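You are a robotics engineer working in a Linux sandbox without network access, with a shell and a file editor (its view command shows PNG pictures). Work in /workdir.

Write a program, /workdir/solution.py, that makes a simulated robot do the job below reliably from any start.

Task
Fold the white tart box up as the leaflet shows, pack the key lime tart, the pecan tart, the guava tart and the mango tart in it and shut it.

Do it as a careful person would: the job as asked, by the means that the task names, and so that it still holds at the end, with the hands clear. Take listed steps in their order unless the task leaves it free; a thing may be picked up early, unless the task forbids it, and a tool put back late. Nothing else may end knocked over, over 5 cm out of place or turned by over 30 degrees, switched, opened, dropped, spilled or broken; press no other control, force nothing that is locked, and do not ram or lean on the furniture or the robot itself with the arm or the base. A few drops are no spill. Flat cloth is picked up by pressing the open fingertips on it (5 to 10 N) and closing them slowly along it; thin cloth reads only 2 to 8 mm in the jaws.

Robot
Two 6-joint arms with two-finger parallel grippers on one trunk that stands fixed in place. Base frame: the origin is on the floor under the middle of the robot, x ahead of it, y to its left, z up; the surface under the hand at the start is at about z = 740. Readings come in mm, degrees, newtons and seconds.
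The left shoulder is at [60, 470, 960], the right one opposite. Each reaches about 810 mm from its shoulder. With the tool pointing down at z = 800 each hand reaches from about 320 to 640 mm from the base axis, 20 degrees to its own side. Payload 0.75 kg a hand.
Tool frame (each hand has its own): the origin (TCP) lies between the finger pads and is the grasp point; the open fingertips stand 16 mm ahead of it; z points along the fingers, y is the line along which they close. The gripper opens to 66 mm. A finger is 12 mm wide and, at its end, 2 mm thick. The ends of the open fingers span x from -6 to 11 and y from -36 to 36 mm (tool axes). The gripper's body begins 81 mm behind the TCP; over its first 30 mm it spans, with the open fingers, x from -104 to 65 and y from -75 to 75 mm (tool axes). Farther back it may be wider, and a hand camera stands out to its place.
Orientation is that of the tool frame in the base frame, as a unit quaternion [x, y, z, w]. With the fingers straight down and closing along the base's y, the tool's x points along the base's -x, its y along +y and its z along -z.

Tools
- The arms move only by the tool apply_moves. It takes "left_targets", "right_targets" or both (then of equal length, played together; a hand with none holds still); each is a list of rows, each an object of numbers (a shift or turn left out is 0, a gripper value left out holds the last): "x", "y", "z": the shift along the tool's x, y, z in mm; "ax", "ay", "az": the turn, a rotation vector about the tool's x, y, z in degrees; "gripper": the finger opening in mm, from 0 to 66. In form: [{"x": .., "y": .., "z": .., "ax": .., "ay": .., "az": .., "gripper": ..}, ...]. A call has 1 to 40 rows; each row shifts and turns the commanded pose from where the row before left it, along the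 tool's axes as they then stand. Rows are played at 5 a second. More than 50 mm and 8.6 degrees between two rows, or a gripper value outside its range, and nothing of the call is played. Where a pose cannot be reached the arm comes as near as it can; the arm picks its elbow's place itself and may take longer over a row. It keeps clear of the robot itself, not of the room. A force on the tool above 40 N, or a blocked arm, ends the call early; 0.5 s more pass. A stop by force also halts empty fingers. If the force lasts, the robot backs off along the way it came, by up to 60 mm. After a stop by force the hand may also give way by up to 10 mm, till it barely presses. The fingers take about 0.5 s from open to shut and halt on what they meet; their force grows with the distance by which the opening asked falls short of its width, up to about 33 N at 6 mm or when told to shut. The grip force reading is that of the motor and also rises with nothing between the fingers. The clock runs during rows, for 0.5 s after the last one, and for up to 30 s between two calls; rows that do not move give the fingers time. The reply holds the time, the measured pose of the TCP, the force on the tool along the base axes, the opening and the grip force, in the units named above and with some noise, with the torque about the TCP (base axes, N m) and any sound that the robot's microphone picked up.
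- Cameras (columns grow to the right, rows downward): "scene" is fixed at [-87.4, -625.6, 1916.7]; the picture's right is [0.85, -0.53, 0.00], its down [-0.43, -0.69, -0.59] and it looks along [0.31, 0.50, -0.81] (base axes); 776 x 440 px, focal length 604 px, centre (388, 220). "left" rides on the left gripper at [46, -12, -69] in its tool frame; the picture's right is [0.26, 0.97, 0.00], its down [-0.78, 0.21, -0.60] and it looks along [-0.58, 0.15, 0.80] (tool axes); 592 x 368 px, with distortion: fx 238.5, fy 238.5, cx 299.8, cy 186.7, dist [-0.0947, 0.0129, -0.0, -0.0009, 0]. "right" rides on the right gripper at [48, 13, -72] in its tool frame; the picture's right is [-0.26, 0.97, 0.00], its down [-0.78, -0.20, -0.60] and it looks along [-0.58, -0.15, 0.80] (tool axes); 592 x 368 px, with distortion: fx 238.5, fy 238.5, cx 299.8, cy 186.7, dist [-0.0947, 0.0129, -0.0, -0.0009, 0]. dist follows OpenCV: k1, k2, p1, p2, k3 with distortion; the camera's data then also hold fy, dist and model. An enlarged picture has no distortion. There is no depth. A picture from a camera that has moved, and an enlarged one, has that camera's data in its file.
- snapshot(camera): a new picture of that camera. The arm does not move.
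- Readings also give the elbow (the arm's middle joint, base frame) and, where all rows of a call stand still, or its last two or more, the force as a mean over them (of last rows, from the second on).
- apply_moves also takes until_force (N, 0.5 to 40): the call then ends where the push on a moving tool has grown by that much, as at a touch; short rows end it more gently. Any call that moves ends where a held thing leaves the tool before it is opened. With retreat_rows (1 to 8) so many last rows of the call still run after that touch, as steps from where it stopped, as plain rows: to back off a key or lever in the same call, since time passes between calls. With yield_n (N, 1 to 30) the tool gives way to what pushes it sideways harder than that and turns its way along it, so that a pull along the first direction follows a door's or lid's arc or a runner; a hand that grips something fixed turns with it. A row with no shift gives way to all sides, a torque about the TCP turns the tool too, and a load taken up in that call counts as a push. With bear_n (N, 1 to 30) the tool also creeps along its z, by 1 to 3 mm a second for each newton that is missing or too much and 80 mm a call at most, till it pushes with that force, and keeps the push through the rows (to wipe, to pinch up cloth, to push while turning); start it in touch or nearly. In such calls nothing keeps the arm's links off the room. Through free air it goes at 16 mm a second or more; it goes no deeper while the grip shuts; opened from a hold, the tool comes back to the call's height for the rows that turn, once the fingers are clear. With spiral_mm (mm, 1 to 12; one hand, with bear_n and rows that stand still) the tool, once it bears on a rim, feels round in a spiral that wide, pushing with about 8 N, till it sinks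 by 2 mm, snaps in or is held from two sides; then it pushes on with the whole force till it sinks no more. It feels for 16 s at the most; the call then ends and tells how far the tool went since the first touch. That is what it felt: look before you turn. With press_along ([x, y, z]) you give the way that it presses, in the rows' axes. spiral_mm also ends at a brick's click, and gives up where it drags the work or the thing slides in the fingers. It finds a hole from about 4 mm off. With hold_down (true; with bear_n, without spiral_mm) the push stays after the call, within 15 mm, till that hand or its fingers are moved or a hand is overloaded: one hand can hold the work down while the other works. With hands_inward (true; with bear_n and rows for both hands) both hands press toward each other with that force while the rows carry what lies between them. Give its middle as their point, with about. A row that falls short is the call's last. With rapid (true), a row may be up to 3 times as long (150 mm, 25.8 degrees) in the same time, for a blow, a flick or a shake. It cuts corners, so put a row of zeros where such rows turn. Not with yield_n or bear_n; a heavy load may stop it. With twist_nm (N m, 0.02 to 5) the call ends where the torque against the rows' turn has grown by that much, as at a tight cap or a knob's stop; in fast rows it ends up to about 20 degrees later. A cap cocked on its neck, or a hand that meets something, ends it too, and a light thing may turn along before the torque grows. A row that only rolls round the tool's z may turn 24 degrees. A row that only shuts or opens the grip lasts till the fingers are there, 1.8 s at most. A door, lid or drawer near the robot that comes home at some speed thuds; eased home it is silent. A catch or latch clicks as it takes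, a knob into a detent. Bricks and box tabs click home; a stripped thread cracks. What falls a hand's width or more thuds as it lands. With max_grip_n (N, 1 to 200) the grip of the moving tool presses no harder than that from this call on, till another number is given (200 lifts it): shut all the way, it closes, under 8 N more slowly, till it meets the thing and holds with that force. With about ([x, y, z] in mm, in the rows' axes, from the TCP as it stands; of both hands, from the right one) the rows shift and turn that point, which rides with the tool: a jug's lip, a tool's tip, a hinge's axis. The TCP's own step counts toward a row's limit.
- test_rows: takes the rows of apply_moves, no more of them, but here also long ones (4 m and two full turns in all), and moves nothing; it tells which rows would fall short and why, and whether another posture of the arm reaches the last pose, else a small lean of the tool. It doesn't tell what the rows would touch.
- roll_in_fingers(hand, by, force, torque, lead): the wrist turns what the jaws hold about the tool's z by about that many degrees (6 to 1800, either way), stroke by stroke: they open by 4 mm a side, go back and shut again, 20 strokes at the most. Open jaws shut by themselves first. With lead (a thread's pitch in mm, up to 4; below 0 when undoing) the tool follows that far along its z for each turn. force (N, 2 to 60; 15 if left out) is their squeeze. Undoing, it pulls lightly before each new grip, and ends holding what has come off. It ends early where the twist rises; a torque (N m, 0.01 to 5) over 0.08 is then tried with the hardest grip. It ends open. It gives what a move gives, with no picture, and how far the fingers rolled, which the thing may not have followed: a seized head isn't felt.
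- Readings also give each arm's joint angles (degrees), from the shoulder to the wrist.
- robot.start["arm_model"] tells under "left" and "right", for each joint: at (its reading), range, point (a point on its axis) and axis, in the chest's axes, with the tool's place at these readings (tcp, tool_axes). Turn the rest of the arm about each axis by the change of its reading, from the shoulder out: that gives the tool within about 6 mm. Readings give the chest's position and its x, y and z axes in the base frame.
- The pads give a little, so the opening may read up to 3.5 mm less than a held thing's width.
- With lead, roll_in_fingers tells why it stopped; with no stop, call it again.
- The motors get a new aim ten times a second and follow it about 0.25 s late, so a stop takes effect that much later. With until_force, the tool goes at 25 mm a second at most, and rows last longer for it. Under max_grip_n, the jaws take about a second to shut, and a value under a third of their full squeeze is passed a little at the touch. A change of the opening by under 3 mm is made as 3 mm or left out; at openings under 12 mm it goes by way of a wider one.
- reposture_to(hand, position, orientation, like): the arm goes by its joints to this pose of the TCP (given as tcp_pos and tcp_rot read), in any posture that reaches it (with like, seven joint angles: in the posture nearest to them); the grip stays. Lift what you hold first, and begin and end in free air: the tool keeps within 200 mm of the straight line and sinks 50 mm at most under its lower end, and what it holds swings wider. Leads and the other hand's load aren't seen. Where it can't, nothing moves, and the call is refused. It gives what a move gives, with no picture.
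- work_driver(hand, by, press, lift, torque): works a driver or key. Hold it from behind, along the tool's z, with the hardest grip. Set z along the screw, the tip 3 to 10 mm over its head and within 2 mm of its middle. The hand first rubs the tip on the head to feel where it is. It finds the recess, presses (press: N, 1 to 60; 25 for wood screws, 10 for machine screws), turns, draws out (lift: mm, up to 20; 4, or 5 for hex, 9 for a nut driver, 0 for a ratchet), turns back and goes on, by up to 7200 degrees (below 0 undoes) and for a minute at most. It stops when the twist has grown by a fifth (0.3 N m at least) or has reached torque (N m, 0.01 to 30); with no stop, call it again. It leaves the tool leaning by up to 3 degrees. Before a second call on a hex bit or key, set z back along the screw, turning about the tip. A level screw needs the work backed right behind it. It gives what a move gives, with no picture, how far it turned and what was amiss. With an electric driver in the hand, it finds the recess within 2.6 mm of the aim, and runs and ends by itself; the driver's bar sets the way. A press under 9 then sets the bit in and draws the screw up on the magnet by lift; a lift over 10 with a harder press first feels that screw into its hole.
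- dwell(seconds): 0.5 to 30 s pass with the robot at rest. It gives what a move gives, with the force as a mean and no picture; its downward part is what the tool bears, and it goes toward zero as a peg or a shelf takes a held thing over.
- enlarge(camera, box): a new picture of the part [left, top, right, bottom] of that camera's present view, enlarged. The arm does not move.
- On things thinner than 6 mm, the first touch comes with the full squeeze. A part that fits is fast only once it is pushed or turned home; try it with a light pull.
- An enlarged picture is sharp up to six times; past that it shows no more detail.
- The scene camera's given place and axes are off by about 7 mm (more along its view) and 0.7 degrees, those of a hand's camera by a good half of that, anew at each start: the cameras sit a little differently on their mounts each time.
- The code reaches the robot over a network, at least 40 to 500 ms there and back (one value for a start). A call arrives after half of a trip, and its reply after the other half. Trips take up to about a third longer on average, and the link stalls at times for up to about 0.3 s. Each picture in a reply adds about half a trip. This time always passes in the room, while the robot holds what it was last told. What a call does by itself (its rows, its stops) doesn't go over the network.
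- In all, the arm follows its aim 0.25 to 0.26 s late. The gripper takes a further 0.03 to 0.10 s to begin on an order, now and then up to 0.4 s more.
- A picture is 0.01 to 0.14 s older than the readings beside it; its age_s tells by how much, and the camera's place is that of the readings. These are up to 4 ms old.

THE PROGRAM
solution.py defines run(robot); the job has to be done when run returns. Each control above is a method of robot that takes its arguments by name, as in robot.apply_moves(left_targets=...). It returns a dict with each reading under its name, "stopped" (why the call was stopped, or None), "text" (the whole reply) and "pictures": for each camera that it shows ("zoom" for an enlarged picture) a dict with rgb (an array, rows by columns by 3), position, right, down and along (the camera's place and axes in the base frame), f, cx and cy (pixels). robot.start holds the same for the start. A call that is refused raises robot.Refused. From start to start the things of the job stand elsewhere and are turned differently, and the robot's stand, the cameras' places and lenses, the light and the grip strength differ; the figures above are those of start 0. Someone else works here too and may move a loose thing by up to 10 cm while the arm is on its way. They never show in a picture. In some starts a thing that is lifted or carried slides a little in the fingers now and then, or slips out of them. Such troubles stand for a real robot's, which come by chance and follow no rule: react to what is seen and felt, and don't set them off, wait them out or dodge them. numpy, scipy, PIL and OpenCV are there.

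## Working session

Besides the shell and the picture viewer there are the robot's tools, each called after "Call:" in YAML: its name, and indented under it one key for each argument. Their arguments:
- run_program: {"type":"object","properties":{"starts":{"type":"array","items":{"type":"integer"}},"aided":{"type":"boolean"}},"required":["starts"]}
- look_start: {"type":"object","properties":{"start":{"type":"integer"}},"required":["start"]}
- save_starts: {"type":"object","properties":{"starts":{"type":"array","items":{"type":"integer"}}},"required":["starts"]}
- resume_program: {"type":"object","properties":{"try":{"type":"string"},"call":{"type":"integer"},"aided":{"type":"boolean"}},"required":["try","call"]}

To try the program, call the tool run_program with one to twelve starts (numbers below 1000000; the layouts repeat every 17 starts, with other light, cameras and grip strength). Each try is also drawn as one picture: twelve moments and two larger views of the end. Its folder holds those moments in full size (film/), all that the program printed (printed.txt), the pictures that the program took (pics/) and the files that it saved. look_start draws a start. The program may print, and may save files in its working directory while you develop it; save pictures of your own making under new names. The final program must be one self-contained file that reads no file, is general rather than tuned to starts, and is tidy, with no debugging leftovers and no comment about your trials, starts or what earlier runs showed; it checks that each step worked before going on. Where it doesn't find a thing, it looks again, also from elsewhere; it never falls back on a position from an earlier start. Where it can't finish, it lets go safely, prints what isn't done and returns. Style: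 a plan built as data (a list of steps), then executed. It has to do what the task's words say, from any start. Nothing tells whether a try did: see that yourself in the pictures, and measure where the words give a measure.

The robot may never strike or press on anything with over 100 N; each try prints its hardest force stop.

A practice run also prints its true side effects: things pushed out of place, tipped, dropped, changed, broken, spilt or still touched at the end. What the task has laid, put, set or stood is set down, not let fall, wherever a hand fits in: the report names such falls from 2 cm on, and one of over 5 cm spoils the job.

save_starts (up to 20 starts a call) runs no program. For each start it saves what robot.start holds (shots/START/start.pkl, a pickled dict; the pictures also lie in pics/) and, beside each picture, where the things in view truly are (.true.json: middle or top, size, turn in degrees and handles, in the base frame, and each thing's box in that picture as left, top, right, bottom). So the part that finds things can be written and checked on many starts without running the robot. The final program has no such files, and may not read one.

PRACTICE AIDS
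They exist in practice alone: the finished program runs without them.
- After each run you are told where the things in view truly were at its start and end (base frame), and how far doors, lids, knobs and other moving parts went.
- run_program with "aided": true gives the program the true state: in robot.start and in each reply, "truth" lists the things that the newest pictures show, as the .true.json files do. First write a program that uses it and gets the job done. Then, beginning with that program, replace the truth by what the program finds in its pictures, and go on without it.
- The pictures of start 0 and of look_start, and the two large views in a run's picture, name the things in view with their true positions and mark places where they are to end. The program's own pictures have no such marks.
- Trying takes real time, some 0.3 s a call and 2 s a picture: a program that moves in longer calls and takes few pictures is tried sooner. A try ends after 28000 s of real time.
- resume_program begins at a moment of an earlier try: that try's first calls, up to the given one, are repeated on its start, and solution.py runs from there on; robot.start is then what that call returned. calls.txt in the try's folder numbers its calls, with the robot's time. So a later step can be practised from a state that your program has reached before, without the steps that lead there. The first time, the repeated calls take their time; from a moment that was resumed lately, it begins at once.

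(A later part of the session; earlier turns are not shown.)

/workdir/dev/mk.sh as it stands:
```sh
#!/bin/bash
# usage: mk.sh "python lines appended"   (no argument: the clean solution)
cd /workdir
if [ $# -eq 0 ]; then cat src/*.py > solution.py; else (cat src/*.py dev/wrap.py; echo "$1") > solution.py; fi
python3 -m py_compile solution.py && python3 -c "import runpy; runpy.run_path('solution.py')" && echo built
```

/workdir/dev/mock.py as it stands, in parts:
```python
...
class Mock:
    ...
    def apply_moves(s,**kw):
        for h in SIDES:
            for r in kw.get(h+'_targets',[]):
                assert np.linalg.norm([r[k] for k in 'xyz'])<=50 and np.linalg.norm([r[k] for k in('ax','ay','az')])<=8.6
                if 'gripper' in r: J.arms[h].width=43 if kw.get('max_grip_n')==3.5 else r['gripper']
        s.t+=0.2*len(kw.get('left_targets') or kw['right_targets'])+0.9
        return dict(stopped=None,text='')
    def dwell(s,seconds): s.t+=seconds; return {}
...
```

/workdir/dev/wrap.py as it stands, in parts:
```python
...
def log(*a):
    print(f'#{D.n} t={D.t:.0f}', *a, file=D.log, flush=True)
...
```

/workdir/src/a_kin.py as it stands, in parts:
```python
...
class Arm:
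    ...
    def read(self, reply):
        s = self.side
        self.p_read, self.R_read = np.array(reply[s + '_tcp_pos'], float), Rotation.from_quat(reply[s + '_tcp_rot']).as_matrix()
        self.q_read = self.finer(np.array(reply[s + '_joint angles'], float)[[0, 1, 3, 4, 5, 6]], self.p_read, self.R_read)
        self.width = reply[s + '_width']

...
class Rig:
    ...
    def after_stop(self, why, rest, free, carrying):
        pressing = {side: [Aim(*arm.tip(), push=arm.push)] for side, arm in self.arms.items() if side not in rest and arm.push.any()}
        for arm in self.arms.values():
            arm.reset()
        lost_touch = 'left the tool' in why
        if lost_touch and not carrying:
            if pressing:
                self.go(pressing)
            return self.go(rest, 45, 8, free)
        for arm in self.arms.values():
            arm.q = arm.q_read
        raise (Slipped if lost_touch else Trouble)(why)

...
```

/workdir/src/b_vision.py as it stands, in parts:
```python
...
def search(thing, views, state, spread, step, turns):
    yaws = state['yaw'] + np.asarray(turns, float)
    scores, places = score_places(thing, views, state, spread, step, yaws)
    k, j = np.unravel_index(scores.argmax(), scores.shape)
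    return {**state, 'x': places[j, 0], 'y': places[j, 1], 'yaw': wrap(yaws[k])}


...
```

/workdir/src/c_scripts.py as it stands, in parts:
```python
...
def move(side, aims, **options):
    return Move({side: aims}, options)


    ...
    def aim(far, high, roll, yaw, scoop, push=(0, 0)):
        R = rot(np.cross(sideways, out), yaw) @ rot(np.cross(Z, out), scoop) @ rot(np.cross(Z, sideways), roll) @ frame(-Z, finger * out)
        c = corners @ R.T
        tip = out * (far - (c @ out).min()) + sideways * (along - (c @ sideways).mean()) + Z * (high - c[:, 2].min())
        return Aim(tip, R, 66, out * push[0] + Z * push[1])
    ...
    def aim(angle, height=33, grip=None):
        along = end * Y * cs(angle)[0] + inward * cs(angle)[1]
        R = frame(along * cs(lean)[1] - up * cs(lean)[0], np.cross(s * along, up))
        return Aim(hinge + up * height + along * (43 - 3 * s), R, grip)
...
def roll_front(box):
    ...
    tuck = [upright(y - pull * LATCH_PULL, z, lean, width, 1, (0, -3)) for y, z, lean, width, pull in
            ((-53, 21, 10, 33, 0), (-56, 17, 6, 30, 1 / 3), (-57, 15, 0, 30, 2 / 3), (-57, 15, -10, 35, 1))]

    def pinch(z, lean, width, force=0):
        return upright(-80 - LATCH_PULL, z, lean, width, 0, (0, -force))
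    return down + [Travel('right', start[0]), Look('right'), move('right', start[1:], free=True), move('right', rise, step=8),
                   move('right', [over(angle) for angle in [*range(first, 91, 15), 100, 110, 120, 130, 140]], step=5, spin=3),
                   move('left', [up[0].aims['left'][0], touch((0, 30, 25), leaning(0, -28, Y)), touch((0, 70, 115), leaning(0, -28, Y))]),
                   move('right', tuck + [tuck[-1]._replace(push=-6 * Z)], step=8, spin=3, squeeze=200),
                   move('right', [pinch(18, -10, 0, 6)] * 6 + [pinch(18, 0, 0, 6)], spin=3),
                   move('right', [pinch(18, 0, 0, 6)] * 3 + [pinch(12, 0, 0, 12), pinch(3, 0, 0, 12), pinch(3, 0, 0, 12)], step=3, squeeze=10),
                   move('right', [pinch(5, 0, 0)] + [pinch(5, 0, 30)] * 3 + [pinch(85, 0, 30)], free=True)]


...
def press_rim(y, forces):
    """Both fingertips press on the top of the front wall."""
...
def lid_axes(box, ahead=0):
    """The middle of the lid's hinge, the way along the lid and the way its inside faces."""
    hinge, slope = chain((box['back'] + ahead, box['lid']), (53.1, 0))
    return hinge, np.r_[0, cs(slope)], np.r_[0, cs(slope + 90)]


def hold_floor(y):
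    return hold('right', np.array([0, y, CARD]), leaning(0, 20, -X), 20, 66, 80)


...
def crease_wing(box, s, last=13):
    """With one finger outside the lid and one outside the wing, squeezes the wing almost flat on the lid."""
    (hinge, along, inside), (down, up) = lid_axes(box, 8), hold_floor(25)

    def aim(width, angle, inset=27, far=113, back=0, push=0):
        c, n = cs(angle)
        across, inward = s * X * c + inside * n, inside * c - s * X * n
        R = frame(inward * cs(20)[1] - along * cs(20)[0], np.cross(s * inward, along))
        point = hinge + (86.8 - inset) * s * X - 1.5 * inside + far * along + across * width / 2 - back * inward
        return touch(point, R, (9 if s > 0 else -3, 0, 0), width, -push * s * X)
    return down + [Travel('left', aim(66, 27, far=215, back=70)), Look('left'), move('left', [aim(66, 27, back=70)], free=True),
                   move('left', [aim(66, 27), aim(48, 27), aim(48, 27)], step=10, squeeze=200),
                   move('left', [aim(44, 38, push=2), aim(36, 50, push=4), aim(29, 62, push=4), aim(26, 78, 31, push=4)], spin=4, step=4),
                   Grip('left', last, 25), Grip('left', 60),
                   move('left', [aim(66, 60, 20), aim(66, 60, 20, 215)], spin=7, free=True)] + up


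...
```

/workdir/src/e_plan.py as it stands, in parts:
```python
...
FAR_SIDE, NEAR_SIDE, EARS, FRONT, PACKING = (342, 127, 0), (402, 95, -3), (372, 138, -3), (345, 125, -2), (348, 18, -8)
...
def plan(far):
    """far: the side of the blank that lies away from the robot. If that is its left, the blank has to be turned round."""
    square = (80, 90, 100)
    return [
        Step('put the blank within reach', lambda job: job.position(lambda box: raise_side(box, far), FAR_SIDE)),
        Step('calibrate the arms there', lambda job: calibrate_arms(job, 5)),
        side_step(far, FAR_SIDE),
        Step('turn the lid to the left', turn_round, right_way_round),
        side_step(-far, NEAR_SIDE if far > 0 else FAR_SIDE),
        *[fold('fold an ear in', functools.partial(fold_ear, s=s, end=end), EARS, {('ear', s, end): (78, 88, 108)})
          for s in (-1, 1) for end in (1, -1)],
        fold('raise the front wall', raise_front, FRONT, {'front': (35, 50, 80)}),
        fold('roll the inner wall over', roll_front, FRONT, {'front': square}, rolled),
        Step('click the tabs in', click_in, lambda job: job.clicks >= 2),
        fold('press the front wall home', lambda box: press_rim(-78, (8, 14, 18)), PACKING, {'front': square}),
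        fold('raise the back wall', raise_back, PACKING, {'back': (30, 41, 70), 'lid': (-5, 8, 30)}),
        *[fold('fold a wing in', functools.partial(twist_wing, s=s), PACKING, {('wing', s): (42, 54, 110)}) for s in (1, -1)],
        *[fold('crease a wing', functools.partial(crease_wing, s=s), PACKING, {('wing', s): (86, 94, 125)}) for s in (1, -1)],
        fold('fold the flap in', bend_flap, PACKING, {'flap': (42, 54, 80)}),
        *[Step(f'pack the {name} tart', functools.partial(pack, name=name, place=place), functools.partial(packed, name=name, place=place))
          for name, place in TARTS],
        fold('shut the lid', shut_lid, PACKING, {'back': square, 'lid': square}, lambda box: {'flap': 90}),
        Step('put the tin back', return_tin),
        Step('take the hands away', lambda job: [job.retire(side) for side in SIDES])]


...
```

```bash
cd /workdir; python3 - <<'E'
p='src/c_scripts.py'; s=open(p).read()
s=s.replace("tuck + [tuck[-1]._replace(push=-6 * Z)], step=8","tuck, step=8")
s=s.replace("[pinch(18, -10, 0, 6)] * 6 + [pinch(18, 0, 0, 6)], spin=3)","[pinch(18, -10, 0, 3)] * 6 + [pinch(18, 0, 0, 3)], spin=3)")
s=s.replace("[pinch(18, 0, 0, 6)] * 3 + [pinch(12","[pinch(18, 0, 0, 3)] * 3 + [pinch(12")
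s=s.replace("lid_axes(box, 8), hold_floor(25)","lid_axes(box, 12), hold_floor(25)")
s=s.replace("""                   move('left', [aim(66, 27), aim(48, 27), aim(48, 27)], step=10, squeeze=200),
                   move('left', [aim(44, 38, push=2), aim(36, 50, push=4), aim(29, 62, push=4), aim(26, 78, 31, push=4)], spin=4, step=4),
""","""                   move('left', [aim(66, 27), aim(66, 33)], step=10, squeeze=200),
                   move('left', [aim(58, 39, push=1), aim(49, 48, push=2), aim(42, 59, push=3), aim(35, 70, push=3), aim(27, 78, 31, push=3)],
                        spin=3, step=4),
""")
open(p,'w').write(s)
p='src/e_plan.py'; s=open(p).read()
s=s.replace("lambda box: press_rim(-78, (8, 14, 18)), PACKING, {'front': square}),","lambda box: press_rim(-78, (8, 14, 18)), PACKING, {'front': square}, lambda box: {'rim': 90, 'inner': 90}),")
open(p,'w').write(s)
E
python3 dev/mock.py 0 3 2>&1 | cut -c1-250; dev/mk.sh "CFG.update()"
cat > dev/sum.sh <<'E'
#!/bin/bash
# short account of runs: dev/sum.sh 064
for d in /workdir/runs/$1*; do echo "== $(basename $d) $(tail -1 $d/log.txt)"; python3 - $d <<'P'
import sys,re
step=''; out=[]; last=''
for l in open(sys.argv[1]+'/log.txt'):
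    l=l.strip()
    if 'STEP' in l: step=l.split('STEP ')[1].split()[0]+'@'+l.split()[0]
    elif ' fit(' in l: last=re.sub(r' x=\S+ y=\S+ yaw=\S+| side-=-\S+|\[.*\]| \S+s$','',l.split(') ',1)[1])
    elif 'FAILED' in l or 'RAISED' in l or 'REFUSED' in l or 'Error' in l or (re.search('-> ok .',l)): print('  ',step,l.split(None,2)[2][:110],'|',last[:90])
    elif 'TEXT' in l and 'left the tool' not in l and 'click' not in l: print('  ',step,l[:150])
P
done
E
chmod +x dev/sum.sh; dev/sum.sh 063
```

```text
Not done: click the tabs in; press the front wall home; raise the back wall; fold a wing in; fold a wing in; crease a wing; crease a wing; fold the flap in; pack the key lime tart; pack the pecan tart; pack the guava tart; pack the mango tart; shut t
0 False 682 s sim 13 s cpu dccc {'turn': (8, 'raise the front wall'), 'fixed': (16, 'roll the inner wall over'), 'arms': (14, 'raise a side')}
Not done: click the tabs in; press the front wall home; raise the back wall; fold a wing in; fold a wing in; crease a wing; crease a wing; fold the flap in; pack the key lime tart; pack the pecan tart; pack the guava tart; pack the mango tart; shut t
3 False 682 s sim 15 s cpu dccc {'turn': (8, 'raise the front wall'), 'fixed': (16, 'fold an ear in'), 'arms': (14, 'raise a side')}
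built
== 063_start13 #528 t=1299 END 31
   22@#364 -> FAILED | 0.76/311 wing-=51.4  err wing-=-3.3
```

```bash
cd /workdir; sed -i "s/return dict(stopped=None,text='')/return dict(stopped=None,text='heard: click' if kw.get('max_grip_n')==10 else '')/; s/s.t+=0.2\*len/J.clicks+=kw.get('max_grip_n')==10; s.t+=0.2*len/" dev/mock.py; python3 dev/mock.py 0 3 2>&1 | cut -c1-250
```

```text
0 True 1067 s sim 18 s cpu dcccc {'turn': (8, 'raise the front wall'), 'fixed': (14, 'crease a wing'), 'arms': (14, 'raise a side')}
3 True 1066 s sim 18 s cpu dcccc {'turn': (8, 'raise the front wall'), 'fixed': (14, 'crease a wing'), 'arms': (14, 'raise a side')}
```

Call:
run_program:
  starts: [0,3,8,11,14,15,16]
  aided: true

```text
start 0: the program ran to its end; ended at 1242 s after 555 calls; force stops 1, the hardest at 40 N; side effects: none; picture: runs/064_start0/film.png
truly, at the start (base frame, mm): white tart box middle [299.0, 94.0, 741.0], turned -17.0 degrees; key lime tart middle [305.0, -349.0, 754.0], turned 12.0 degrees; white tart box inside top [300.0, 95.0, 743.0], turned -17.0 degrees; pecan tart middle [385.0, -333.0, 754.0], turned 37.0 degrees; guava tart middle [288.0, -269.0, 754.0], turned 62.0 degrees; mango tart middle [369.0, -252.0, 754.0], turned 87.0 degrees; white tart box front wall middle [268.0, -10.0, 741.0], turned to -0.0 degrees (shut 90.0, open 0.0); white tart box wall top middle [260.0, -39.0, 741.0], turned to -0.0 degrees (shut 90.0, open 0.0); white tart box inner wall middle [251.0, -67.0, 741.0], turned to -0.0 degrees (shut 90.0, open 0.0); white tart box right front ear middle [382.0, -43.0, 741.0], turned to -0.0 degrees (shut 90.0, open 0.0); white tart box right side middle [413.0, 60.0, 741.0], turned to 0.0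 degrees (shut 90.0, open 0.0); white tart box left side middle [186.0, 128.0, 741.0], turned to -0.0 degrees (shut 90.0, open 0.0); white tart box back wall middle [330.0, 198.0, 741.0], turned to -0.0 degrees (shut 90.0, open 0.0); small baking tin middle [337.0, -301.0, 744.0], turned 12.0 degrees; white tart box left back ear middle [217.0, 231.0, 741.0], turned to 0.0 degrees (shut 90.0, open 0.0); white tart box lid middle [360.0, 296.0, 741.0], turned to 0.0 degrees (shut 90.0, open 0.0)
truly, at the end (base frame, mm): white tart box middle [328.0, -80.0, 741.0], turned -10.0 degrees; key lime tart middle [304.0, -36.0, 753.0], turned 6.0 degrees; white tart box inside top [328.0, -78.0, 743.0], turned -10.0 degrees; pecan tart middle [372.0, -48.0, 753.0], turned 34.0 degrees; guava tart middle [293.0, -93.0, 753.0], turned 60.0 degrees; mango tart middle [358.0, -111.0, 753.0], turned 85.0 degrees; white tart box lid flap middle [371.0, 152.0, 886.0], turned to 50.7 degrees (shut 90.0, open 0.0); small baking tin middle [337.0, -301.0, 744.0], turned 12.0 degrees; white tart box wall top middle [314.0, -157.0, 794.0], turned to 94.0 degrees (shut 90.0, open 0.0); white tart box left lid wing middle [275.0, 106.0, 825.0], turned to 94.5 degrees (shut 90.0, open 0.0); white tart box right front ear middle [375.0, -169.0, 768.0], turned to 89.6 degrees (shut 90.0, open 0.0); white tart box front wall middle [313.0, -161.0, 768.0], turned to 89.5 degrees (shut 90.0, open 0.0); white tart box lid middle [362.0, 103.0, 809.0], turned to 34.1 degrees (shut 90.0, open 0.0); white tart box inner wall middle [314.0, -154.0, 768.0], turned to 85.3 degrees (shut 90.0, open 0.0); white tart box right lid wing middle [444.0, 75.0, 825.0], turned to 92.8 degrees (shut 90.0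, open 0.0); white tart box right side middle [418.0, -97.0, 768.0], turned to 89.9 degrees (shut 90.0, open 0.0)
truly, parts that move: white tart box front wall turns from 90 (shut) to 0 (open) degrees: -0 at the start, -0.9 to 90.5 on the way, 89.5 at the end; white tart box wall top turns from 90 (shut) to 0 (open) degrees: -0 at the start, -0.1 to 98.1 on the way, 94 at the end; white tart box inner wall turns from 90 (shut) to 0 (open) degrees: -0 at the start, -0 to 111.6 on the way, 85.3 at the end; white tart box right front ear turns from 90 (shut) to 0 (open) degrees: -0 at the start, -75.3 to 151.6 on the way, 89.6 at the end; white tart box right side turns from 90 (shut) to 0 (open) degrees: 0 at the start, 0 to 160.1 on the way, 89.9 at the end; white tart box left side turns from 90 (shut) to 0 (open) degrees: -0 at the start, -0 to 159.6 on the way, 90 at the end; white tart box back wall turns from 90 (shut) to 0 (open) degrees: -0 at the start, -1.4 to 90.5 on the way, 12.5 at the end; white tart box left back ear turns from 90 (shut) to 0 (open) degrees: 0 at the start, -73.9 to 153 on the way, 88.7 at the end
shut the lid: the box cannot be made out
shut the lid: stopped in row 6 (left hand): the force on the tool passed its limit at 40 N (the readings are from after the stop); the commanded pose is now the measured one
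ended at step 31, call 555, 1242s, real 1703s, cpu 109s

start 3: the program ran to its end; ended at 1256 s after 511 calls; force stops 0; side effects: none; picture: runs/064_start3/film.png
truly, at the start (base frame, mm): white tart box middle [311.0, 51.0, 741.0], turned 20.0 degrees; key lime tart middle [386.0, -344.0, 754.0], turned 90.0 degrees; white tart box inside top [311.0, 53.0, 743.0], turned 20.0 degrees; pecan tart middle [385.0, -262.0, 754.0], turned 115.0 degrees; guava tart middle [304.0, -344.0, 754.0], turned 140.0 degrees; mango tart middle [303.0, -262.0, 754.0], turned 165.0 degrees; white tart box front wall middle [349.0, -50.0, 741.0], turned to -0.0 degrees (shut 90.0, open 0.0); white tart box right side middle [422.0, 92.0, 741.0], turned to 0.0 degrees (shut 90.0, open 0.0); white tart box wall top middle [359.0, -78.0, 741.0], turned to -0.0 degrees (shut 90.0, open 0.0); white tart box right front ear middle [459.0, -9.0, 741.0], turned to -0.0 degrees (shut 90.0, open 0.0); white tart box inner wall middle [369.0, -106.0, 741.0], turned to -0.0 degrees (shut 90.0, open 0.0); white tart box back wall middle [274.0, 153.0, 741.0], turned to -0.0 degrees (shut 90.0, open 0.0); white tart box left side middle [200.0, 10.0, 741.0], turned to 0.0 degrees (shut 90.0, open 0.0); white tart box right back ear middle [385.0, 193.0, 741.0], turned to 0.0 degrees (shut 90.0, open 0.0); white tart box left front ear middle [238.0, -90.0, 741.0], turned to -0.0 degrees (shut 90.0, open 0.0); small baking tin middle [345.0, -303.0, 744.0], turned 90.0 degrees
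truly, at the end (base frame, mm): white tart box inside top [347.0, 9.0, 743.0], turned -10.0 degrees; small baking tin middle [345.0, -303.0, 744.0], turned 90.0 degrees; white tart box wall top middle [333.0, -70.0, 795.0], turned to 90.0 degrees (shut 90.0, open 0.0); white tart box back wall middle [362.0, 88.0, 768.0], turned to 87.5 degrees (shut 90.0, open 0.0); white tart box front wall middle [332.0, -74.0, 768.0], turned to 89.5 degrees (shut 90.0, open 0.0); white tart box lid flap middle [334.0, -62.0, 776.0], turned to 88.5 degrees (shut 90.0, open 0.0)
truly, parts that move: white tart box front wall turns from 90 (shut) to 0 (open) degrees: -0 at the start, -1.8 to 90.5 on the way, 89.5 at the end; white tart box right side turns from 90 (shut) to 0 (open) degrees: 0 at the start, 0 to 159 on the way, 89.8 at the end; white tart box wall top turns from 90 (shut) to 0 (open) degrees: -0 at the start, -0.1 to 98.1 on the way, 90 at the end; white tart box right front ear turns from 90 (shut) to 0 (open) degrees: -0 at the start, -72 to 152.5 on the way, 89.6 at the end; white tart box inner wall turns from 90 (shut) to 0 (open) degrees: -0 at the start, -0 to 111.7 on the way, 89.2 at the end; white tart box back wall turns from 90 (shut) to 0 (open) degrees: -0 at the start, -1 to 90.5 on the way, 87.5 at the end; white tart box left side turns from 90 (shut) to 0 (open) degrees: 0 at the start, 0 to 157.8 on the way, 89.9 at the end; white tart box right back ear turns from 90 (shut) to 0 (open) degrees: 0 at the start, -68.6 to 153.5 on the way, 89.5 at the end
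ended at step 31, call 511, 1256s, real 1634s, cpu 77s

start 8: the program ran to its end; ended at 1363 s after 615 calls; force stops 1, the hardest at 40 N; side effects: none; picture: runs/064_start8/film.png
truly, at the start (base frame, mm): white tart box middle [410.0, 143.0, 741.0], turned -167.0 degrees; key lime tart middle [540.0, -378.0, 754.0], turned 82.0 degrees; white tart box inside top [410.0, 142.0, 743.0], turned -167.0 degrees; pecan tart middle [552.0, -297.0, 754.0], turned 107.0 degrees; guava tart middle [459.0, -366.0, 754.0], turned 132.0 degrees; mango tart middle [471.0, -285.0, 754.0], turned 157.0 degrees; small baking tin middle [505.0, -332.0, 744.0], turned 82.0 degrees; white tart box right side middle [295.0, 116.0, 741.0], turned to 0.0 degrees (shut 90.0, open 0.0); white tart box right back ear middle [319.0, 12.0, 741.0], turned to 0.0 degrees (shut 90.0, open 0.0); white tart box back wall middle [434.0, 38.0, 741.0], turned to -0.0 degrees (shut 90.0, open 0.0); white tart box lid flap middle [480.0, -158.0, 741.0], turned to 0.0 degrees (shut 90.0, open 0.0); white tart box right front ear middle [270.0, 221.0, 741.0], turned to -0.0 degrees (shut 90.0, open 0.0); white tart box front wall middle [385.0, 249.0, 741.0], turned to -0.0 degrees (shut 90.0, open 0.0); white tart box right lid wing middle [354.0, -90.0, 741.0], turned to 0.0 degrees (shut 90.0, open 0.0); white tart box lid middle [458.0, -62.0, 741.0], turned to 0.0 degrees (shut 90.0, open 0.0); white tart box wall top middle [378.0, 278.0, 741.0], turned to -0.0 degrees (shut 90.0, open 0.0)
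truly, at the end (base frame, mm): white tart box middle [349.0, 14.0, 741.0], turned -10.0 degrees; key lime tart middle [327.0, 78.0, 753.0], turned 83.0 degrees; white tart box inside top [349.0, 15.0, 743.0], turned -10.0 degrees; pecan tart middle [394.0, 67.0, 753.0], turned 109.0 degrees; guava tart middle [318.0, 29.0, 753.0], turned 134.0 degrees; mango tart middle [387.0, 17.0, 753.0], turned 158.0 degrees; white tart box lid flap middle [392.0, 268.0, 859.0], turned to 56.4 degrees (shut 90.0, open 0.0); white tart box left lid wing middle [296.0, 213.0, 811.0], turned to 94.4 degrees (shut 90.0, open 0.0); white tart box lid middle [381.0, 208.0, 792.0], turned to 28.8 degrees (shut 90.0, open 0.0); white tart box right lid wing middle [465.0, 184.0, 811.0], turned to 92.8 degrees (shut 90.0, open 0.0); small baking tin middle [505.0, -332.0, 744.0], turned 82.0 degrees; white tart box left back ear middle [301.0, 106.0, 768.0], turned to 81.1 degrees (shut 90.0, open 0.0); white tart box back wall middle [367.0, 120.0, 745.0], turned to 6.8 degrees (shut 90.0, open 0.0); white tart box wall top middle [336.0, -64.0, 794.0], turned to 94.1 degrees (shut 90.0, open 0.0); white tart box right back ear middle [424.0, 85.0, 768.0], turned to 80.6 degrees (shut 90.0, open 0.0); white tart box front wall middle [335.0, -67.0, 768.0], turned to 89.5 degrees (shut 90.0, open 0.0)
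truly, parts that move: white tart box right side turns from 90 (shut) to 0 (open) degrees: 0 at the start, 0 to 159.6 on the way, 89.7 at the end; white tart box right back ear turns from 90 (shut) to 0 (open) degrees: 0 at the start, -68.3 to 153.7 on the way, 80.6 at the end; white tart box back wall turns from 90 (shut) to 0 (open) degrees: -0 at the start, -1.3 to 90.5 on the way, 6.8 at the end; white tart box lid flap turns from 90 (shut) to 0 (open) degrees: 0 at the start, -13.4 to 108.6 on the way, 56.4 at the end; white tart box right front ear turns from 90 (shut) to 0 (open) degrees: -0 at the start, -74 to 149.3 on the way, 89.6 at the end; white tart box front wall turns from 90 (shut) to 0 (open) degrees: -0 at the start, -1.9 to 90.5 on the way, 89.5 at the end; white tart box right lid wing turns from 90 (shut) to 0 (open) degrees: 0 at the start, 0 to 160.7 on the way, 92.8 at the end; white tart box lid turns from 90 (shut) to 0 (open) degrees: 0 at the start, -0.6 to 79.1 on the way, 28.8 at the end
roll the inner wall over: the box seems to have moved
shut the lid: the box cannot be made out
shut the lid: the box cannot be made out
shut the lid: stopped in row 6 (right hand): the force on the tool passed its limit at 40 N (the readings are from after the stop) (hand on the other arm); the commanded pose is now the measured one
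ended at step 31, call 615, 1363s, real 1822s, cpu 122s

start 11: the program ran to its end; ended at 398 s after 142 calls; force stops 0; side effects: none; picture: runs/064_start11/film.png
truly, at the start (base frame, mm): white tart box middle [301.0, 155.0, 741.0], turned -10.0 degrees; key lime tart middle [408.0, -141.0, 754.0], turned -62.0 degrees; white tart box inside top [302.0, 157.0, 743.0], turned -10.0 degrees; pecan tart middle [447.0, -213.0, 754.0], turned -37.0 degrees; guava tart middle [481.0, -102.0, 754.0], turned -12.0 degrees; mango tart middle [519.0, -175.0, 754.0], turned 13.0 degrees; small baking tin middle [464.0, -158.0, 744.0], turned -62.0 degrees; white tart box front wall middle [282.0, 49.0, 741.0], turned to -0.0 degrees (shut 90.0, open 0.0); white tart box right side middle [418.0, 134.0, 741.0], turned to 0.0 degrees (shut 90.0, open 0.0); white tart box right front ear middle [398.0, 28.0, 741.0], turned to -0.0 degrees (shut 90.0, open 0.0); white tart box wall top middle [276.0, 19.0, 741.0], turned to -0.0 degrees (shut 90.0, open 0.0); white tart box inner wall middle [271.0, -10.0, 741.0], turned to -0.0 degrees (shut 90.0, open 0.0); white tart box back wall middle [321.0, 262.0, 741.0], turned to -0.0 degrees (shut 90.0, open 0.0); white tart box left side middle [185.0, 176.0, 741.0], turned to 0.0 degrees (shut 90.0, open 0.0); white tart box right back ear middle [437.0, 240.0, 741.0], turned to 0.0 degrees (shut 90.0, open 0.0); white tart box left front ear middle [166.0, 71.0, 741.0], turned to -0.0 degrees (shut 90.0, open 0.0)
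truly, at the end (base frame, mm): white tart box middle [371.0, 90.0, 742.0], turned -4.0 degrees; key lime tart middle [418.0, -158.0, 754.0], turned -87.0 degrees; white tart box inside top [371.0, 92.0, 743.0], turned -4.0 degrees; pecan tart middle [423.0, -239.0, 754.0], turned -64.0 degrees; guava tart middle [496.0, -153.0, 754.0], turned -36.0 degrees; mango tart middle [502.0, -237.0, 754.0], turned -13.0 degrees; white tart box right front ear middle [472.0, -19.0, 768.0], turned to -34.2 degrees (shut 90.0, open 0.0); white tart box front wall middle [364.0, -18.0, 742.0], turned to 0.0 degrees (shut 90.0, open 0.0); white tart box wall top middle [362.0, -47.0, 742.0], turned to -0.0 degrees (shut 90.0, open 0.0); white tart box inner wall middle [360.0, -77.0, 742.0], turned to -0.0 degrees (shut 90.0, open 0.0); white tart box right back ear middle [486.0, 185.0, 768.0], turned to -34.2 degrees (shut 90.0, open 0.0); white tart box right side middle [463.0, 84.0, 768.0], turned to 89.6 degrees (shut 90.0, open 0.0); white tart box back wall middle [379.0, 198.0, 742.0], turned to -0.0 degrees (shut 90.0, open 0.0); white tart box left front ear middle [246.0, -9.0, 742.0], turned to 0.1 degrees (shut 90.0, open 0.0); tart box leaflet middle [606.0, 200.0, 873.0], turned -102.0 degrees; white tart box lid middle [386.0, 301.0, 741.0], turned to 0.0 degrees (shut 90.0, open 0.0)
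truly, parts that move: white tart box front wall turns from 90 (shut) to 0 (open) degrees: -0 at the start, -0 to -0 on the way, 0 at the end; white tart box right side turns from 90 (shut) to 0 (open) degrees: 0 at the start, 0 to 159.8 on the way, 89.6 at the end; white tart box right front ear turns from 90 (shut) to 0 (open) degrees: -0 at the start, -74.6 to -0 on the way, -34.2 at the end; white tart box wall top turns from 90 (shut) to 0 (open) degrees: -0 at the start, -0 to -0 on the way, -0 at the end; white tart box inner wall turns from 90 (shut) to 0 (open) degrees: -0 at the start, -0 to -0 on the way, -0 at the end; white tart box back wall turns from 90 (shut) to 0 (open) degrees: -0 at the start, -0 to 0.1 on the way, -0 at the end; white tart box left side turns from 90 (shut) to 0 (open) degrees: 0 at the start, 0 to 0 on the way, 0 at the end; white tart box right back ear turns from 90 (shut) to 0 (open) degrees: 0 at the start, -71 to 0 on the way, -34.2 at the end
raise a side: left hand out of reach, approached as far as the arm can: row 3 (row 3: the arm would meet the robot's body; short by 5.0 mm and 0.0 degrees)
raise a side: left hand out of reach, approached as far as the arm can: row 1 (row 1: the arm would meet the robot's body; short by 10.0 mm and 1.0 degrees)
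raise a side: the box seems to have moved
raise a side: left hand out of reach, approached as far as the arm can: row 3 (row 3: the arm would meet the robot's body; short by 6.0 mm and 0.0 degrees)
raise a side: left hand out of reach, approached as far as the arm can: row 1 (row 1: the arm would meet the robot's body; short by 9.0 mm and 1.0 degrees)
raise a side: the box seems to have moved
Not done: raise a side
ended at step 9, call 142, 397s, real 487s, cpu 47s

start 14: the program ran to its end; ended at 1325 s after 541 calls; force stops 0; side effects: tb sheet was pushed out of place; picture: runs/064_start14/film.png
truly, at the start (base frame, mm): white tart box middle [502.0, 264.0, 741.0], turned 3.0 degrees; key lime tart middle [340.0, 20.0, 754.0], turned -111.0 degrees; white tart box inside top [502.0, 266.0, 743.0], turned 3.0 degrees; pecan tart middle [310.0, -57.0, 754.0], turned -86.0 degrees; guava tart middle [416.0, -10.0, 754.0], turned -61.0 degrees; mango tart middle [387.0, -86.0, 754.0], turned -36.0 degrees; small baking tin middle [363.0, -33.0, 744.0], turned -111.0 degrees; white tart box left side middle [384.0, 257.0, 741.0], turned to 0.0 degrees (shut 90.0, open 0.0); white tart box left back ear middle [378.0, 365.0, 741.0], turned to 0.0 degrees (shut 90.0, open 0.0); white tart box left front ear middle [391.0, 150.0, 741.0], turned to -0.0 degrees (shut 90.0, open 0.0); white tart box back wall middle [496.0, 372.0, 741.0], turned to -0.0 degrees (shut 90.0, open 0.0); white tart box front wall middle [509.0, 156.0, 741.0], turned to -0.0 degrees (shut 90.0, open 0.0); white tart box left lid wing middle [383.0, 472.0, 741.0], turned to 0.0 degrees (shut 90.0, open 0.0); white tart box wall top middle [510.0, 126.0,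 741.0], turned to -0.0 degrees (shut 90.0, open 0.0); white tart box inner wall middle [512.0, 97.0, 741.0], turned to -0.0 degrees (shut 90.0, open 0.0); white tart box lid middle [490.0, 475.0, 741.0], turned to 0.0 degrees (shut 90.0, open 0.0)
truly, at the end (base frame, mm): white tart box middle [351.0, 19.0, 741.0], turned -10.0 degrees; key lime tart middle [323.0, 56.0, 753.0], turned -95.0 degrees; white tart box inside top [351.0, 21.0, 743.0], turned -10.0 degrees; pecan tart middle [389.0, 45.0, 753.0], turned -68.0 degrees; guava tart middle [313.0, -2.0, 753.0], turned -37.0 degrees; mango tart middle [403.0, -237.0, 754.0], turned -12.0 degrees; white tart box wall top middle [338.0, -59.0, 795.0], turned to 90.2 degrees (shut 90.0, open 0.0); white tart box inner wall middle [339.0, -55.0, 768.0], turned to 89.1 degrees (shut 90.0, open 0.0); white tart box front wall middle [337.0, -62.0, 768.0], turned to 89.5 degrees (shut 90.0, open 0.0); white tart box right side middle [441.0, 4.0, 768.0], turned to 90.0 degrees (shut 90.0, open 0.0); white tart box right back ear middle [425.0, 86.0, 768.0], turned to 89.2 degrees (shut 90.0, open 0.0); white tart box left side middle [261.0, 34.0, 768.0], turned to 90.0 degrees (shut 90.0, open 0.0); white tart box lid flap middle [391.0, 257.0, 892.0], turned to 53.3 degrees (shut 90.0, open 0.0); small baking tin middle [367.0, -198.0, 744.0], turned -90.0 degrees; white tart box left back ear middle [303.0, 107.0, 768.0], turned to 89.2 degrees (shut 90.0, open 0.0); white tart box back wall middle [368.0, 120.0, 758.0], turned to 38.6 degrees (shut 90.0, open 0.0)
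truly, parts that move: white tart box left side turns from 90 (shut) to 0 (open) degrees: 0 at the start, 0 to 159.5 on the way, 90 at the end; white tart box left back ear turns from 90 (shut) to 0 (open) degrees: 0 at the start, -73.7 to 153.1 on the way, 89.2 at the end; white tart box left front ear turns from 90 (shut) to 0 (open) degrees: -0 at the start, -73.7 to 153.1 on the way, 89.6 at the end; white tart box back wall turns from 90 (shut) to 0 (open) degrees: -0 at the start, -1.2 to 53.3 on the way, 38.6 at the end; white tart box front wall turns from 90 (shut) to 0 (open) degrees: -0 at the start, -2.4 to 90.5 on the way, 89.5 at the end; white tart box left lid wing turns from 90 (shut) to 0 (open) degrees: 0 at the start, -0.1 to 162 on the way, 96.6 at the end; white tart box wall top turns from 90 (shut) to 0 (open) degrees: -0 at the start, -0.1 to 97.9 on the way, 90.2 at the end; white tart box inner wall turns from 90 (shut) to 0 (open) degrees: -0 at the start, -0 to 109.8 on the way, 89.1 at the end
pack the guava tart: the guava tart is not to be seen
pack the guava tart: the guava tart is not to be seen
pack the guava tart: the guava tart is not to be seen
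Not done: pack the guava tart
ended at step 26, call 541, 1324s, real 1670s, cpu 93s

start 15: the program ran to its end; ended at 1377 s after 596 calls; force stops 0; side effects: none; picture: runs/064_start15/film.png
truly, at the start (base frame, mm): white tart box middle [333.0, 292.0, 741.0], turned -155.0 degrees; key lime tart middle [408.0, -203.0, 754.0], turned 126.0 degrees; white tart box inside top [333.0, 290.0, 743.0], turned -155.0 degrees; pecan tart middle [360.0, -136.0, 754.0], turned 151.0 degrees; guava tart middle [342.0, -251.0, 754.0], turned 176.0 degrees; mango tart middle [294.0, -184.0, 754.0], turned -159.0 degrees; white tart box back wall middle [378.0, 194.0, 741.0], turned to -0.0 degrees (shut 90.0, open 0.0); white tart box lid middle [421.0, 100.0, 741.0], turned to 0.0 degrees (shut 90.0, open 0.0); small baking tin middle [351.0, -193.0, 744.0], turned 126.0 degrees; white tart box right back ear middle [270.0, 145.0, 741.0], turned to 0.0 degrees (shut 90.0, open 0.0); white tart box right lid wing middle [325.0, 52.0, 741.0], turned to 0.0 degrees (shut 90.0, open 0.0); white tart box left back ear middle [485.0, 244.0, 741.0], turned to 0.0 degrees (shut 90.0, open 0.0); white tart box left lid wing middle [520.0, 142.0, 741.0], turned to 0.0 degrees (shut 90.0, open 0.0); white tart box lid flap middle [462.0, 11.0, 741.0], turned to 0.0 degrees (shut 90.0, open 0.0); white tart box left side middle [440.0, 341.0, 741.0], turned to 0.0 degrees (shut 90.0, open 0.0); white tart box front wall middle [287.0, 390.0, 741.0], turned to -0.0 degrees (shut 90.0, open 0.0)
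truly, at the end (base frame, mm): white tart box inside top [349.0, 34.0, 743.0], turned -10.0 degrees; small baking tin middle [354.0, -193.0, 744.0], turned 126.0 degrees; tart box leaflet middle [620.0, 382.0, 873.0], turned -76.0 degrees; white tart box back wall middle [363.0, 113.0, 768.0], turned to 87.6 degrees (shut 90.0, open 0.0); white tart box wall top middle [335.0, -46.0, 794.0], turned to 92.7 degrees (shut 90.0, open 0.0); white tart box lid middle [350.0, 39.0, 795.0], turned to 91.7 degrees (shut 90.0, open 0.0); white tart box left lid wing middle [265.0, 50.0, 775.0], turned to 94.2 degrees (shut 90.0, open 0.0); white tart box front wall middle [335.0, -49.0, 768.0], turned to 89.5 degrees (shut 90.0, open 0.0); white tart box left side middle [258.0, 47.0, 768.0], turned to 89.9 degrees (shut 90.0, open 0.0); white tart box lid flap middle [337.0, -37.0, 774.0], turned to 87.9 degrees (shut 90.0, open 0.0); white tart box inner wall middle [336.0, -42.0, 768.0], turned to 86.5 degrees (shut 90.0, open 0.0)
truly, parts that move: white tart box back wall turns from 90 (shut) to 0 (open) degrees: -0 at the start, -0.8 to 90.5 on the way, 87.6 at the end; white tart box lid turns from 90 (shut) to 0 (open) degrees: 0 at the start, -1.7 to 91.7 on the way, 91.7 at the end; white tart box right back ear turns from 90 (shut) to 0 (open) degrees: 0 at the start, -72.3 to 153.4 on the way, 89.5 at the end; white tart box right lid wing turns from 90 (shut) to 0 (open) degrees: 0 at the start, 0 to 160.8 on the way, 93 at the end; white tart box left back ear turns from 90 (shut) to 0 (open) degrees: 0 at the start, -73.1 to 153.1 on the way, 89.5 at the end; white tart box left lid wing turns from 90 (shut) to 0 (open) degrees: 0 at the start, -0.2 to 160.2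 on the way, 94.2 at the end; white tart box lid flap turns from 90 (shut) to 0 (open) degrees: 0 at the start, -14.6 to 105.5 on the way, 87.9 at the end; white tart box left side turns from 90 (shut) to 0 (open) degrees: 0 at the start, 0 to 159.4 on the way, 89.9 at the end
ended at step 31, call 596, 1377s, real 1810s, cpu 98s

start 16: the program ran to its end; ended at 749 s after 306 calls; force stops 3, the hardest at 46 N; side effects: tb sheet was pushed out of place; picture: runs/064_start16/film.png
truly, at the start (base frame, mm): white tart box middle [417.0, 365.0, 741.0], turned 17.0 degrees; key lime tart middle [372.0, -65.0, 754.0], turned -61.0 degrees; white tart box inside top [416.0, 367.0, 743.0], turned 17.0 degrees; pecan tart middle [411.0, -137.0, 754.0], turned -36.0 degrees; guava tart middle [444.0, -26.0, 754.0], turned -11.0 degrees; mango tart middle [483.0, -98.0, 754.0], turned 14.0 degrees; small baking tin middle [427.0, -82.0, 744.0], turned -61.0 degrees; white tart box left front ear middle [335.0, 228.0, 741.0], turned to -0.0 degrees (shut 90.0, open 0.0); white tart box front wall middle [448.0, 262.0, 741.0], turned to -0.0 degrees (shut 90.0, open 0.0); white tart box wall top middle [457.0, 233.0, 741.0], turned to -0.0 degrees (shut 90.0, open 0.0); white tart box inner wall middle [465.0, 205.0, 741.0], turned to -0.0 degrees (shut 90.0, open 0.0); white tart box left side middle [303.0, 331.0, 741.0], turned to 0.0 degrees (shut 90.0, open 0.0); white tart box right front ear middle [561.0, 297.0, 741.0], turned to -0.0 degrees (shut 90.0, open 0.0); white tart box left back ear middle [272.0, 434.0, 741.0], turned to 0.0 degrees (shut 90.0, open 0.0); white tart box back wall middle [385.0, 469.0, 741.0], turned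 to -0.0 degrees (shut 90.0, open 0.0); white tart box right side middle [530.0, 400.0, 741.0], turned to 0.0 degrees (shut 90.0, open 0.0)
truly, at the end (base frame, mm): white tart box middle [318.0, 129.0, 742.0], turned -11.0 degrees; key lime tart middle [394.0, -156.0, 754.0], turned -91.0 degrees; white tart box inside top [319.0, 130.0, 743.0], turned -11.0 degrees; guava tart middle [451.0, -153.0, 754.0], turned -34.0 degrees; white tart box inner wall middle [293.0, -8.0, 806.0], turned to 1.4 degrees (shut 90.0, open 0.0); white tart box wall top middle [296.0, 11.0, 783.0], turned to 1.3 degrees (shut 90.0, open 0.0); white tart box right front ear middle [366.0, 38.0, 769.0], turned to 86.1 degrees (shut 90.0, open 0.0); white tart box front wall middle [300.0, 31.0, 761.0], turned to 47.3 degrees (shut 90.0, open 0.0); white tart box right back ear middle [395.0, 194.0, 769.0], turned to 89.1 degrees (shut 90.0, open 0.0); white tart box left back ear middle [269.0, 218.0, 770.0], turned to 89.0 degrees (shut 90.0, open 0.0); white tart box left front ear middle [240.0, 63.0, 770.0], turned to 88.8 degrees (shut 90.0, open 0.0); white tart box right side middle [409.0, 112.0, 768.0], turned to 87.7 degrees (shut 90.0, open 0.0); white tart box back wall middle [338.0, 235.0, 742.0], turned to -0.0 degrees (shut 90.0, open 0.0); white tart box left side middle [226.0, 146.0, 768.0], turned to 85.3 degrees (shut 90.0, open 0.0); white tart box lid middle [357.0, 336.0, 741.0], turned to -0.0 degrees (shut 90.0, open 0.0); small baking tin middle [430.0, -198.0, 744.0], turned -89.0 degrees
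truly, parts that move: white tart box left front ear turns from 90 (shut) to 0 (open) degrees: -0 at the start, -60 to 152.8 on the way, 88.8 at the end; white tart box front wall turns from 90 (shut) to 0 (open) degrees: -0 at the start, -3.4 to 90.5 on the way, 47.3 at the end; white tart box wall top turns from 90 (shut) to 0 (open) degrees: -0 at the start, -0.1 to 6.9 on the way, 1.3 at the end; white tart box inner wall turns from 90 (shut) to 0 (open) degrees: -0 at the start, -0 to 4.7 on the way, 1.4 at the end; white tart box left side turns from 90 (shut) to 0 (open) degrees: 0 at the start, 0 to 155.3 on the way, 85.3 at the end; white tart box right front ear turns from 90 (shut) to 0 (open) degrees: -0 at the start, -73.4 to 147.4 on the way, 86.1 at the end; white tart box left back ear turns from 90 (shut) to 0 (open) degrees: 0 at the start, -60 to 153.3 on the way, 89 at the end; white tart box back wall turns from 90 (shut) to 0 (open) degrees: -0 at the start, -1.4 to 0.1 on the way, -0 at the end
roll the inner wall over: the box seems to have moved
roll the inner wall over: stopped in row 1 (left hand): the force on the tool passed its limit at 46 N (the readings are from after the stop); the commanded pose is now the measured one
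roll the inner wall over: the box seems to have moved
roll the inner wall over: stopped in row 1 (left hand): the force on the tool passed its limit at 43 N (the readings are from after the stop); the commanded pose is now the measured one
roll the inner wall over: the box seems to have moved
roll the inner wall over: stopped in row 1 (left hand): the force on the tool passed its limit at 43 N (the readings are from after the stop); the commanded pose is now the measured one
roll the inner wall over: the box seems to have moved
Not done: roll the inner wall over
ended at step 15, call 306, 748s, real 980s, cpu 62s
```

```bash
cd /workdir; dev/sum.sh 064 | cut -c1-190
```

```text
== 064_start0 #555 t=1242 END 31
   22@#349 -> FAILED | 0.73/319 wing-=50.9  err ear--=-4.9 wing-=-2.8
   28@#499 RAISED the box cannot be made out | 0.58/262 back=23.8 lid=87.2  err back=-28.3 lid=+34.0 flap=+44.8 ear--=-5.2
   28@#529 #535 t=1198 TEXT ['stopped in row 6 (left hand): the force on the tool passed its limit at 40 N (the readings are from after the stop); the commanded 
   28@#529 -> ok stopped in row 6 (left hand): the force on the tool passed its limit at 40 N (the readings are from afte | 0.66/147 back=90.3 lid=88.6  err front=+2.7 rim=-3.5 inner=+4.6 ba
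== 064_start11 #142 t=397 END 9
   9@#84 #104 t=298 TEXT ["left hand out of reach, approached as far as the arm can: row 3 (row 3: the arm would meet the robot's body; short by 5.0 mm and 0.0
   9@#84 #105 t=299 TEXT ["left hand out of reach, approached as far as the arm can: row 1 (row 1: the arm would meet the robot's body; short by 10.0 mm and 1.
   9@#84 RAISED left hand out of reach, approached as far as the arm can: row 1 (row 1: the arm would meet the robot's  | 0.99/269  err
   9@#105 -> FAILED the box seems to have moved | 0.96/312  err
   9@#113 #133 t=370 TEXT ["left hand out of reach, approached as far as the arm can: row 3 (row 3: the arm would meet the robot's body; short by 6.0 mm and 0.0
   9@#113 #134 t=371 TEXT ["left hand out of reach, approached as far as the arm can: row 1 (row 1: the arm would meet the robot's body; short by 9.0 mm and 1.0
   9@#113 RAISED left hand out of reach, approached as far as the arm can: row 1 (row 1: the arm would meet the robot's  | 0.95/241  err
   9@#134 -> FAILED the box seems to have moved | 0.96/303  err
== 064_start14 #541 t=1324 END 26
   26@#485 -> FAILED | 0.76/373 flap=53.9  err
   26@#505 -> FAILED the guava tart is not to be seen | 0.76/373 flap=53.9  err
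   26@#517 -> FAILED the guava tart is not to be seen | 0.76/373 flap=53.9  err
   26@#529 -> FAILED the guava tart is not to be seen | 0.76/373 flap=53.9  err
== 064_start15 #596 t=1377 END 31
== 064_start16 #306 t=748 END 15
   15@#268 #275 t=690 TEXT ['stopped in row 1 (left hand): the force on the tool passed its limit at 46 N (the readings are from after the stop); the commanded p
   15@#268 RAISED stopped in row 1 (left hand): the force on the tool passed its limit at 46 N (the readings are from aft | 0.80/274 front=49.0  err
   15@#275 #283 t=705 TEXT ['stopped in row 1 (left hand): the force on the tool passed its limit at 43 N (the readings are from after the stop); the commanded p
   15@#275 RAISED stopped in row 1 (left hand): the force on the tool passed its limit at 43 N (the readings are from aft | 0.80/274 front=49.0  err
   15@#283 #291 t=720 TEXT ['stopped in row 1 (left hand): the force on the tool passed its limit at 43 N (the readings are from after the stop); the commanded p
   15@#283 RAISED stopped in row 1 (left hand): the force on the tool passed its limit at 43 N (the readings are from aft | 0.80/274 front=49.0  err
   15@#291 -> FAILED the box seems to have moved | 0.79/274  err
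== 064_start3 #511 t=1256 END 31
== 064_start8 #615 t=1363 END 31
   15@#245 -> FAILED the box seems to have moved | 0.88/300  err
   28@#506 -> FAILED | 0.90/192 back=86.1 lid=78.2  err rim=-4.0 inner=+5.6 ear++=+2.6
   28@#528 #536 t=1164 TEXT ['the left wrist leant on something, up to 4 N']
   28@#528 RAISED the box cannot be made out | 0.68/181 back=90.0 lid=88.7  err rim=-3.3 inner=+5.0 lid=+60.5 flap=+33.6 ear++=+11.4 ear-
   28@#559 RAISED the box cannot be made out | 0.71/214 back=90.3 lid=87.7  err rim=-3.3 inner=+5.0 lid=+59.5 flap=+33.6 ear++=+11.4 ear-
   28@#589 #595 t=1322 TEXT ['stopped in row 6 (right hand): the force on the tool passed its limit at 40 N (the readings are from after the stop) (hand on the o
   28@#589 -> ok stopped in row 6 (right hand): the force on the tool passed its limit at 40 N (the readings are from aft | 0.70/195 back=91.2 lid=87.2  err rim=-3.2 inner=+4.9 lid=+58.4 fla
```

```bash
cd /workdir; for r in 064_start0 064_start8 064_start3; do echo == $r; awk '/STEP 28/{c++} /STEP 29/{c++} c==1' runs/$r/log.txt | grep " go \|fit" | sed 's/side-=[0-9]* //;s/ x=.*//;s/ t=[0-9]* *go//;s/  */ /g;s/rim=[0-9]* //;s/inner=[0-9]* *//' | cut -c1-150 | sed -n 4,19p; done
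```

```text
== 064_start0
#504 R [ 3.1 -77.9 54.8] e=[ 0.1 -0.2 -2.7] w=0.0 |
#505 L [ 1. 334.2 146.5] e=[-2. -0.2 -0.4] w=0.0 |
#506 L [ 1.7 201.2 67.7] e=[-1.3 0.5 -0.6] w=0.0 |
#507 L [ 4.8 -3.7 98.9] e=[1.8 1.8 0.1] w=0.0 | back=90 lid=62
#509 R [ 3. -71. 132.4] e=[-0. -1.9 -2.4] w=49.4 | back=90 lid=63
#510 R [ 4.2 -59.2 108.1] e=[1.2 1. 0.4] w=45.4 | back=89 lid=69 flap=59
#511 L [ 3.1 100.6 41.4] e=[ 0.1 0.6 -0.6] w=0.0 | back=89 lid=69 flap=59
#512 L [ 3.7 85.1 41.8] e=[ 0.7 0.1 -0.2] w=0.0 | back=89 lid=69 flap=59
#513 L [ 3.9 83.9 41.9] e=[ 0.9 -1.1 -0.1] w=0.0 R [ 5. -51.5 76.4] e=[2. 2.7 3.4] w=35.2 | back=87 lid=78 flap=106
#514 L [ 4.1 84. 41. ] e=[ 1.1 -1. -1. ] w=0.0 R [ 4.8 -76. 80.5] e=[1.8 1.9 1.7] w=65.9 | back=90 lid=77 flap=59
#515 R [ 4.8 -77.3 60.7] e=[1.8 3. 4.1] w=65.9 | back=89 lid=88 flap=31
#517 L [ 4.1 129.7 70.9] e=[ 1.1 -0.3 0.9] w=0.0 R [ 6. -79.8 126.7] e=[3. 0.5 2.1] w=65.9 | back=84 lid=67 flap=44
#518 R [ 43.9 -134.2 143.7] e=[1.7 0.4 0.1] w=65.9 | back=49 lid=51 flap=45
#519 L [ 11.9 88.7 175.3] e=[ 0.5 -0.7 -3.2] w=65.9 | back=56 lid=55 flap=45
#521 t=1155 fit(44) 0.70/142
#521 t=1155 fit(150) 0.25/40
== 064_start8
#511 R [ 3.5 -77.4 55.6] e=[ 0.5 0.3 -1.9] w=0.0 |
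#512 L [ 2.1 337.9 137.9] e=[-0.9 -0.6 -1.4] w=0.0 |
#513 L [ 3.3 203.5 63.1] e=[ 0.3 0.8 -1.5] w=0.0 |
#514 L [ 4.9 -2.6 98.7] e=[ 1.9 2.9 -0.1] w=0.0 | back=90 lid=62
#516 R [ 3.1 -69.8 134.5] e=[ 0.1 -0.7 -0.2] w=50.4 | back=90 lid=62
#517 R [ 3.5 -60.8 107.2] e=[ 0.5 -0.6 -0.5] w=44.8 | back=87 lid=70 flap=62
#518 L [ 4. 100.1 41.8] e=[ 1. 0.1 -0.2] w=0.0 | back=87 lid=70 flap=62
#519 L [ 3.9 85.8 42.1] e=[0.9 0.8 0.1] w=0.0 | back=87 lid=70 flap=62
#520 L [ 3.9 83.3 41.3] e=[ 0.9 -1.7 -0.7] w=0.0 R [ 3.3 -51.8 74.8] e=[0.3 2.5 1.8] w=35.3 | back=87 lid=79 flap=109
#521 L [ 4.7 83.4 41.4] e=[ 1.7 -1.6 -0.6] w=0.0 R [ 3.1 -71.9 86.8] e=[0.1 6.1 8. ] w=66.1 | back=87 lid=77 flap=91
#522 R [ 4.2 -69.9 85.9] e=[ 1.2 10.4 29.3] w=64.1 | back=86 lid=78 flap=90
#524 L [ 2.3 131.3 69.6] e=[-0.7 1.3 -0.4] w=0.0 R [ 4.4 -79.8 123.9] e=[ 1.4 0.5 -0.7] w=66.1 | back=86 lid=78 flap=90
#525 R [ 42.9 -134.7 143.9] e=[-0.2 -0.1 -0.1] w=66.1 | lid=78
#526 L [ 12. 88.2 174.2] e=[-0.6 0.2 -0.4] w=65.8 | lid=78
#528 t=1140 fit(44) 0.90/192
== 064_start3
#490 R [ 3. -76.8 54.9] e=[ 0. 0.9 -2.7] w=0.0 |
#491 L [ 0.8 339.3 132.9] e=[-2.2 -2.1 -0.7] w=0.0 |
#492 L [ 3.3 202.9 62.3] e=[ 0.3 -0.7 -0.5] w=0.0 |
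#493 L [ 5.7 -2.1 98.6] e=[ 2.7 3.4 -0.2] w=0.0 | back=90 lid=60
#495 R [ 3.3 -70.9 135.2] e=[ 0.3 -1.8 0.5] w=50.1 | back=90 lid=61
#496 R [ 3.6 -59.4 109.1] e=[0.6 0.8 1.4] w=45.3 | back=87 lid=68 flap=64
#497 L [ 2.3 100.8 42.7] e=[-0.7 0.8 0.7] w=0.0 | back=87 lid=68 flap=64
#498 L [ 4.9 86.3 41.5] e=[ 1.9 1.3 -0.5] w=0.0 | back=88 lid=68 flap=64
#499 L [ 5.2 84.4 41.4] e=[ 2.2 -0.6 -0.6] w=0.0 R [ 2.9 -50.4 76.9] e=[-0.1 3.9 3.9] w=35.2 | back=86 lid=78 flap=104
#500 L [ 5.7 84.7 41. ] e=[ 2.7 -0.3 -1. ] w=0.0 R [ 3.1 -75. 81.4] e=[0.1 3. 2.6] w=65.9 | back=86 lid=80 flap=93
#501 R [ 3.2 -78.3 59. ] e=[0.2 2. 2.4] w=65.9 | back=88 lid=90 flap=89
#503 L [ 5.1 130.1 69.4] e=[ 2.1 0.1 -0.6] w=0.0 R [ 4.6 -79.3 123.3] e=[ 1.6 1. -1.3] w=65.9 | back=88 lid=91 flap=88
#504 R [ 44.8 -133. 144.2] e=[0.2 1.1 0.8] w=65.9 |
#505 L [ 11.1 90.9 172.8] e=[ 0.8 1.9 -2. ] w=65.8 |
#507 t=1244 fit(44) 0.96/204
```

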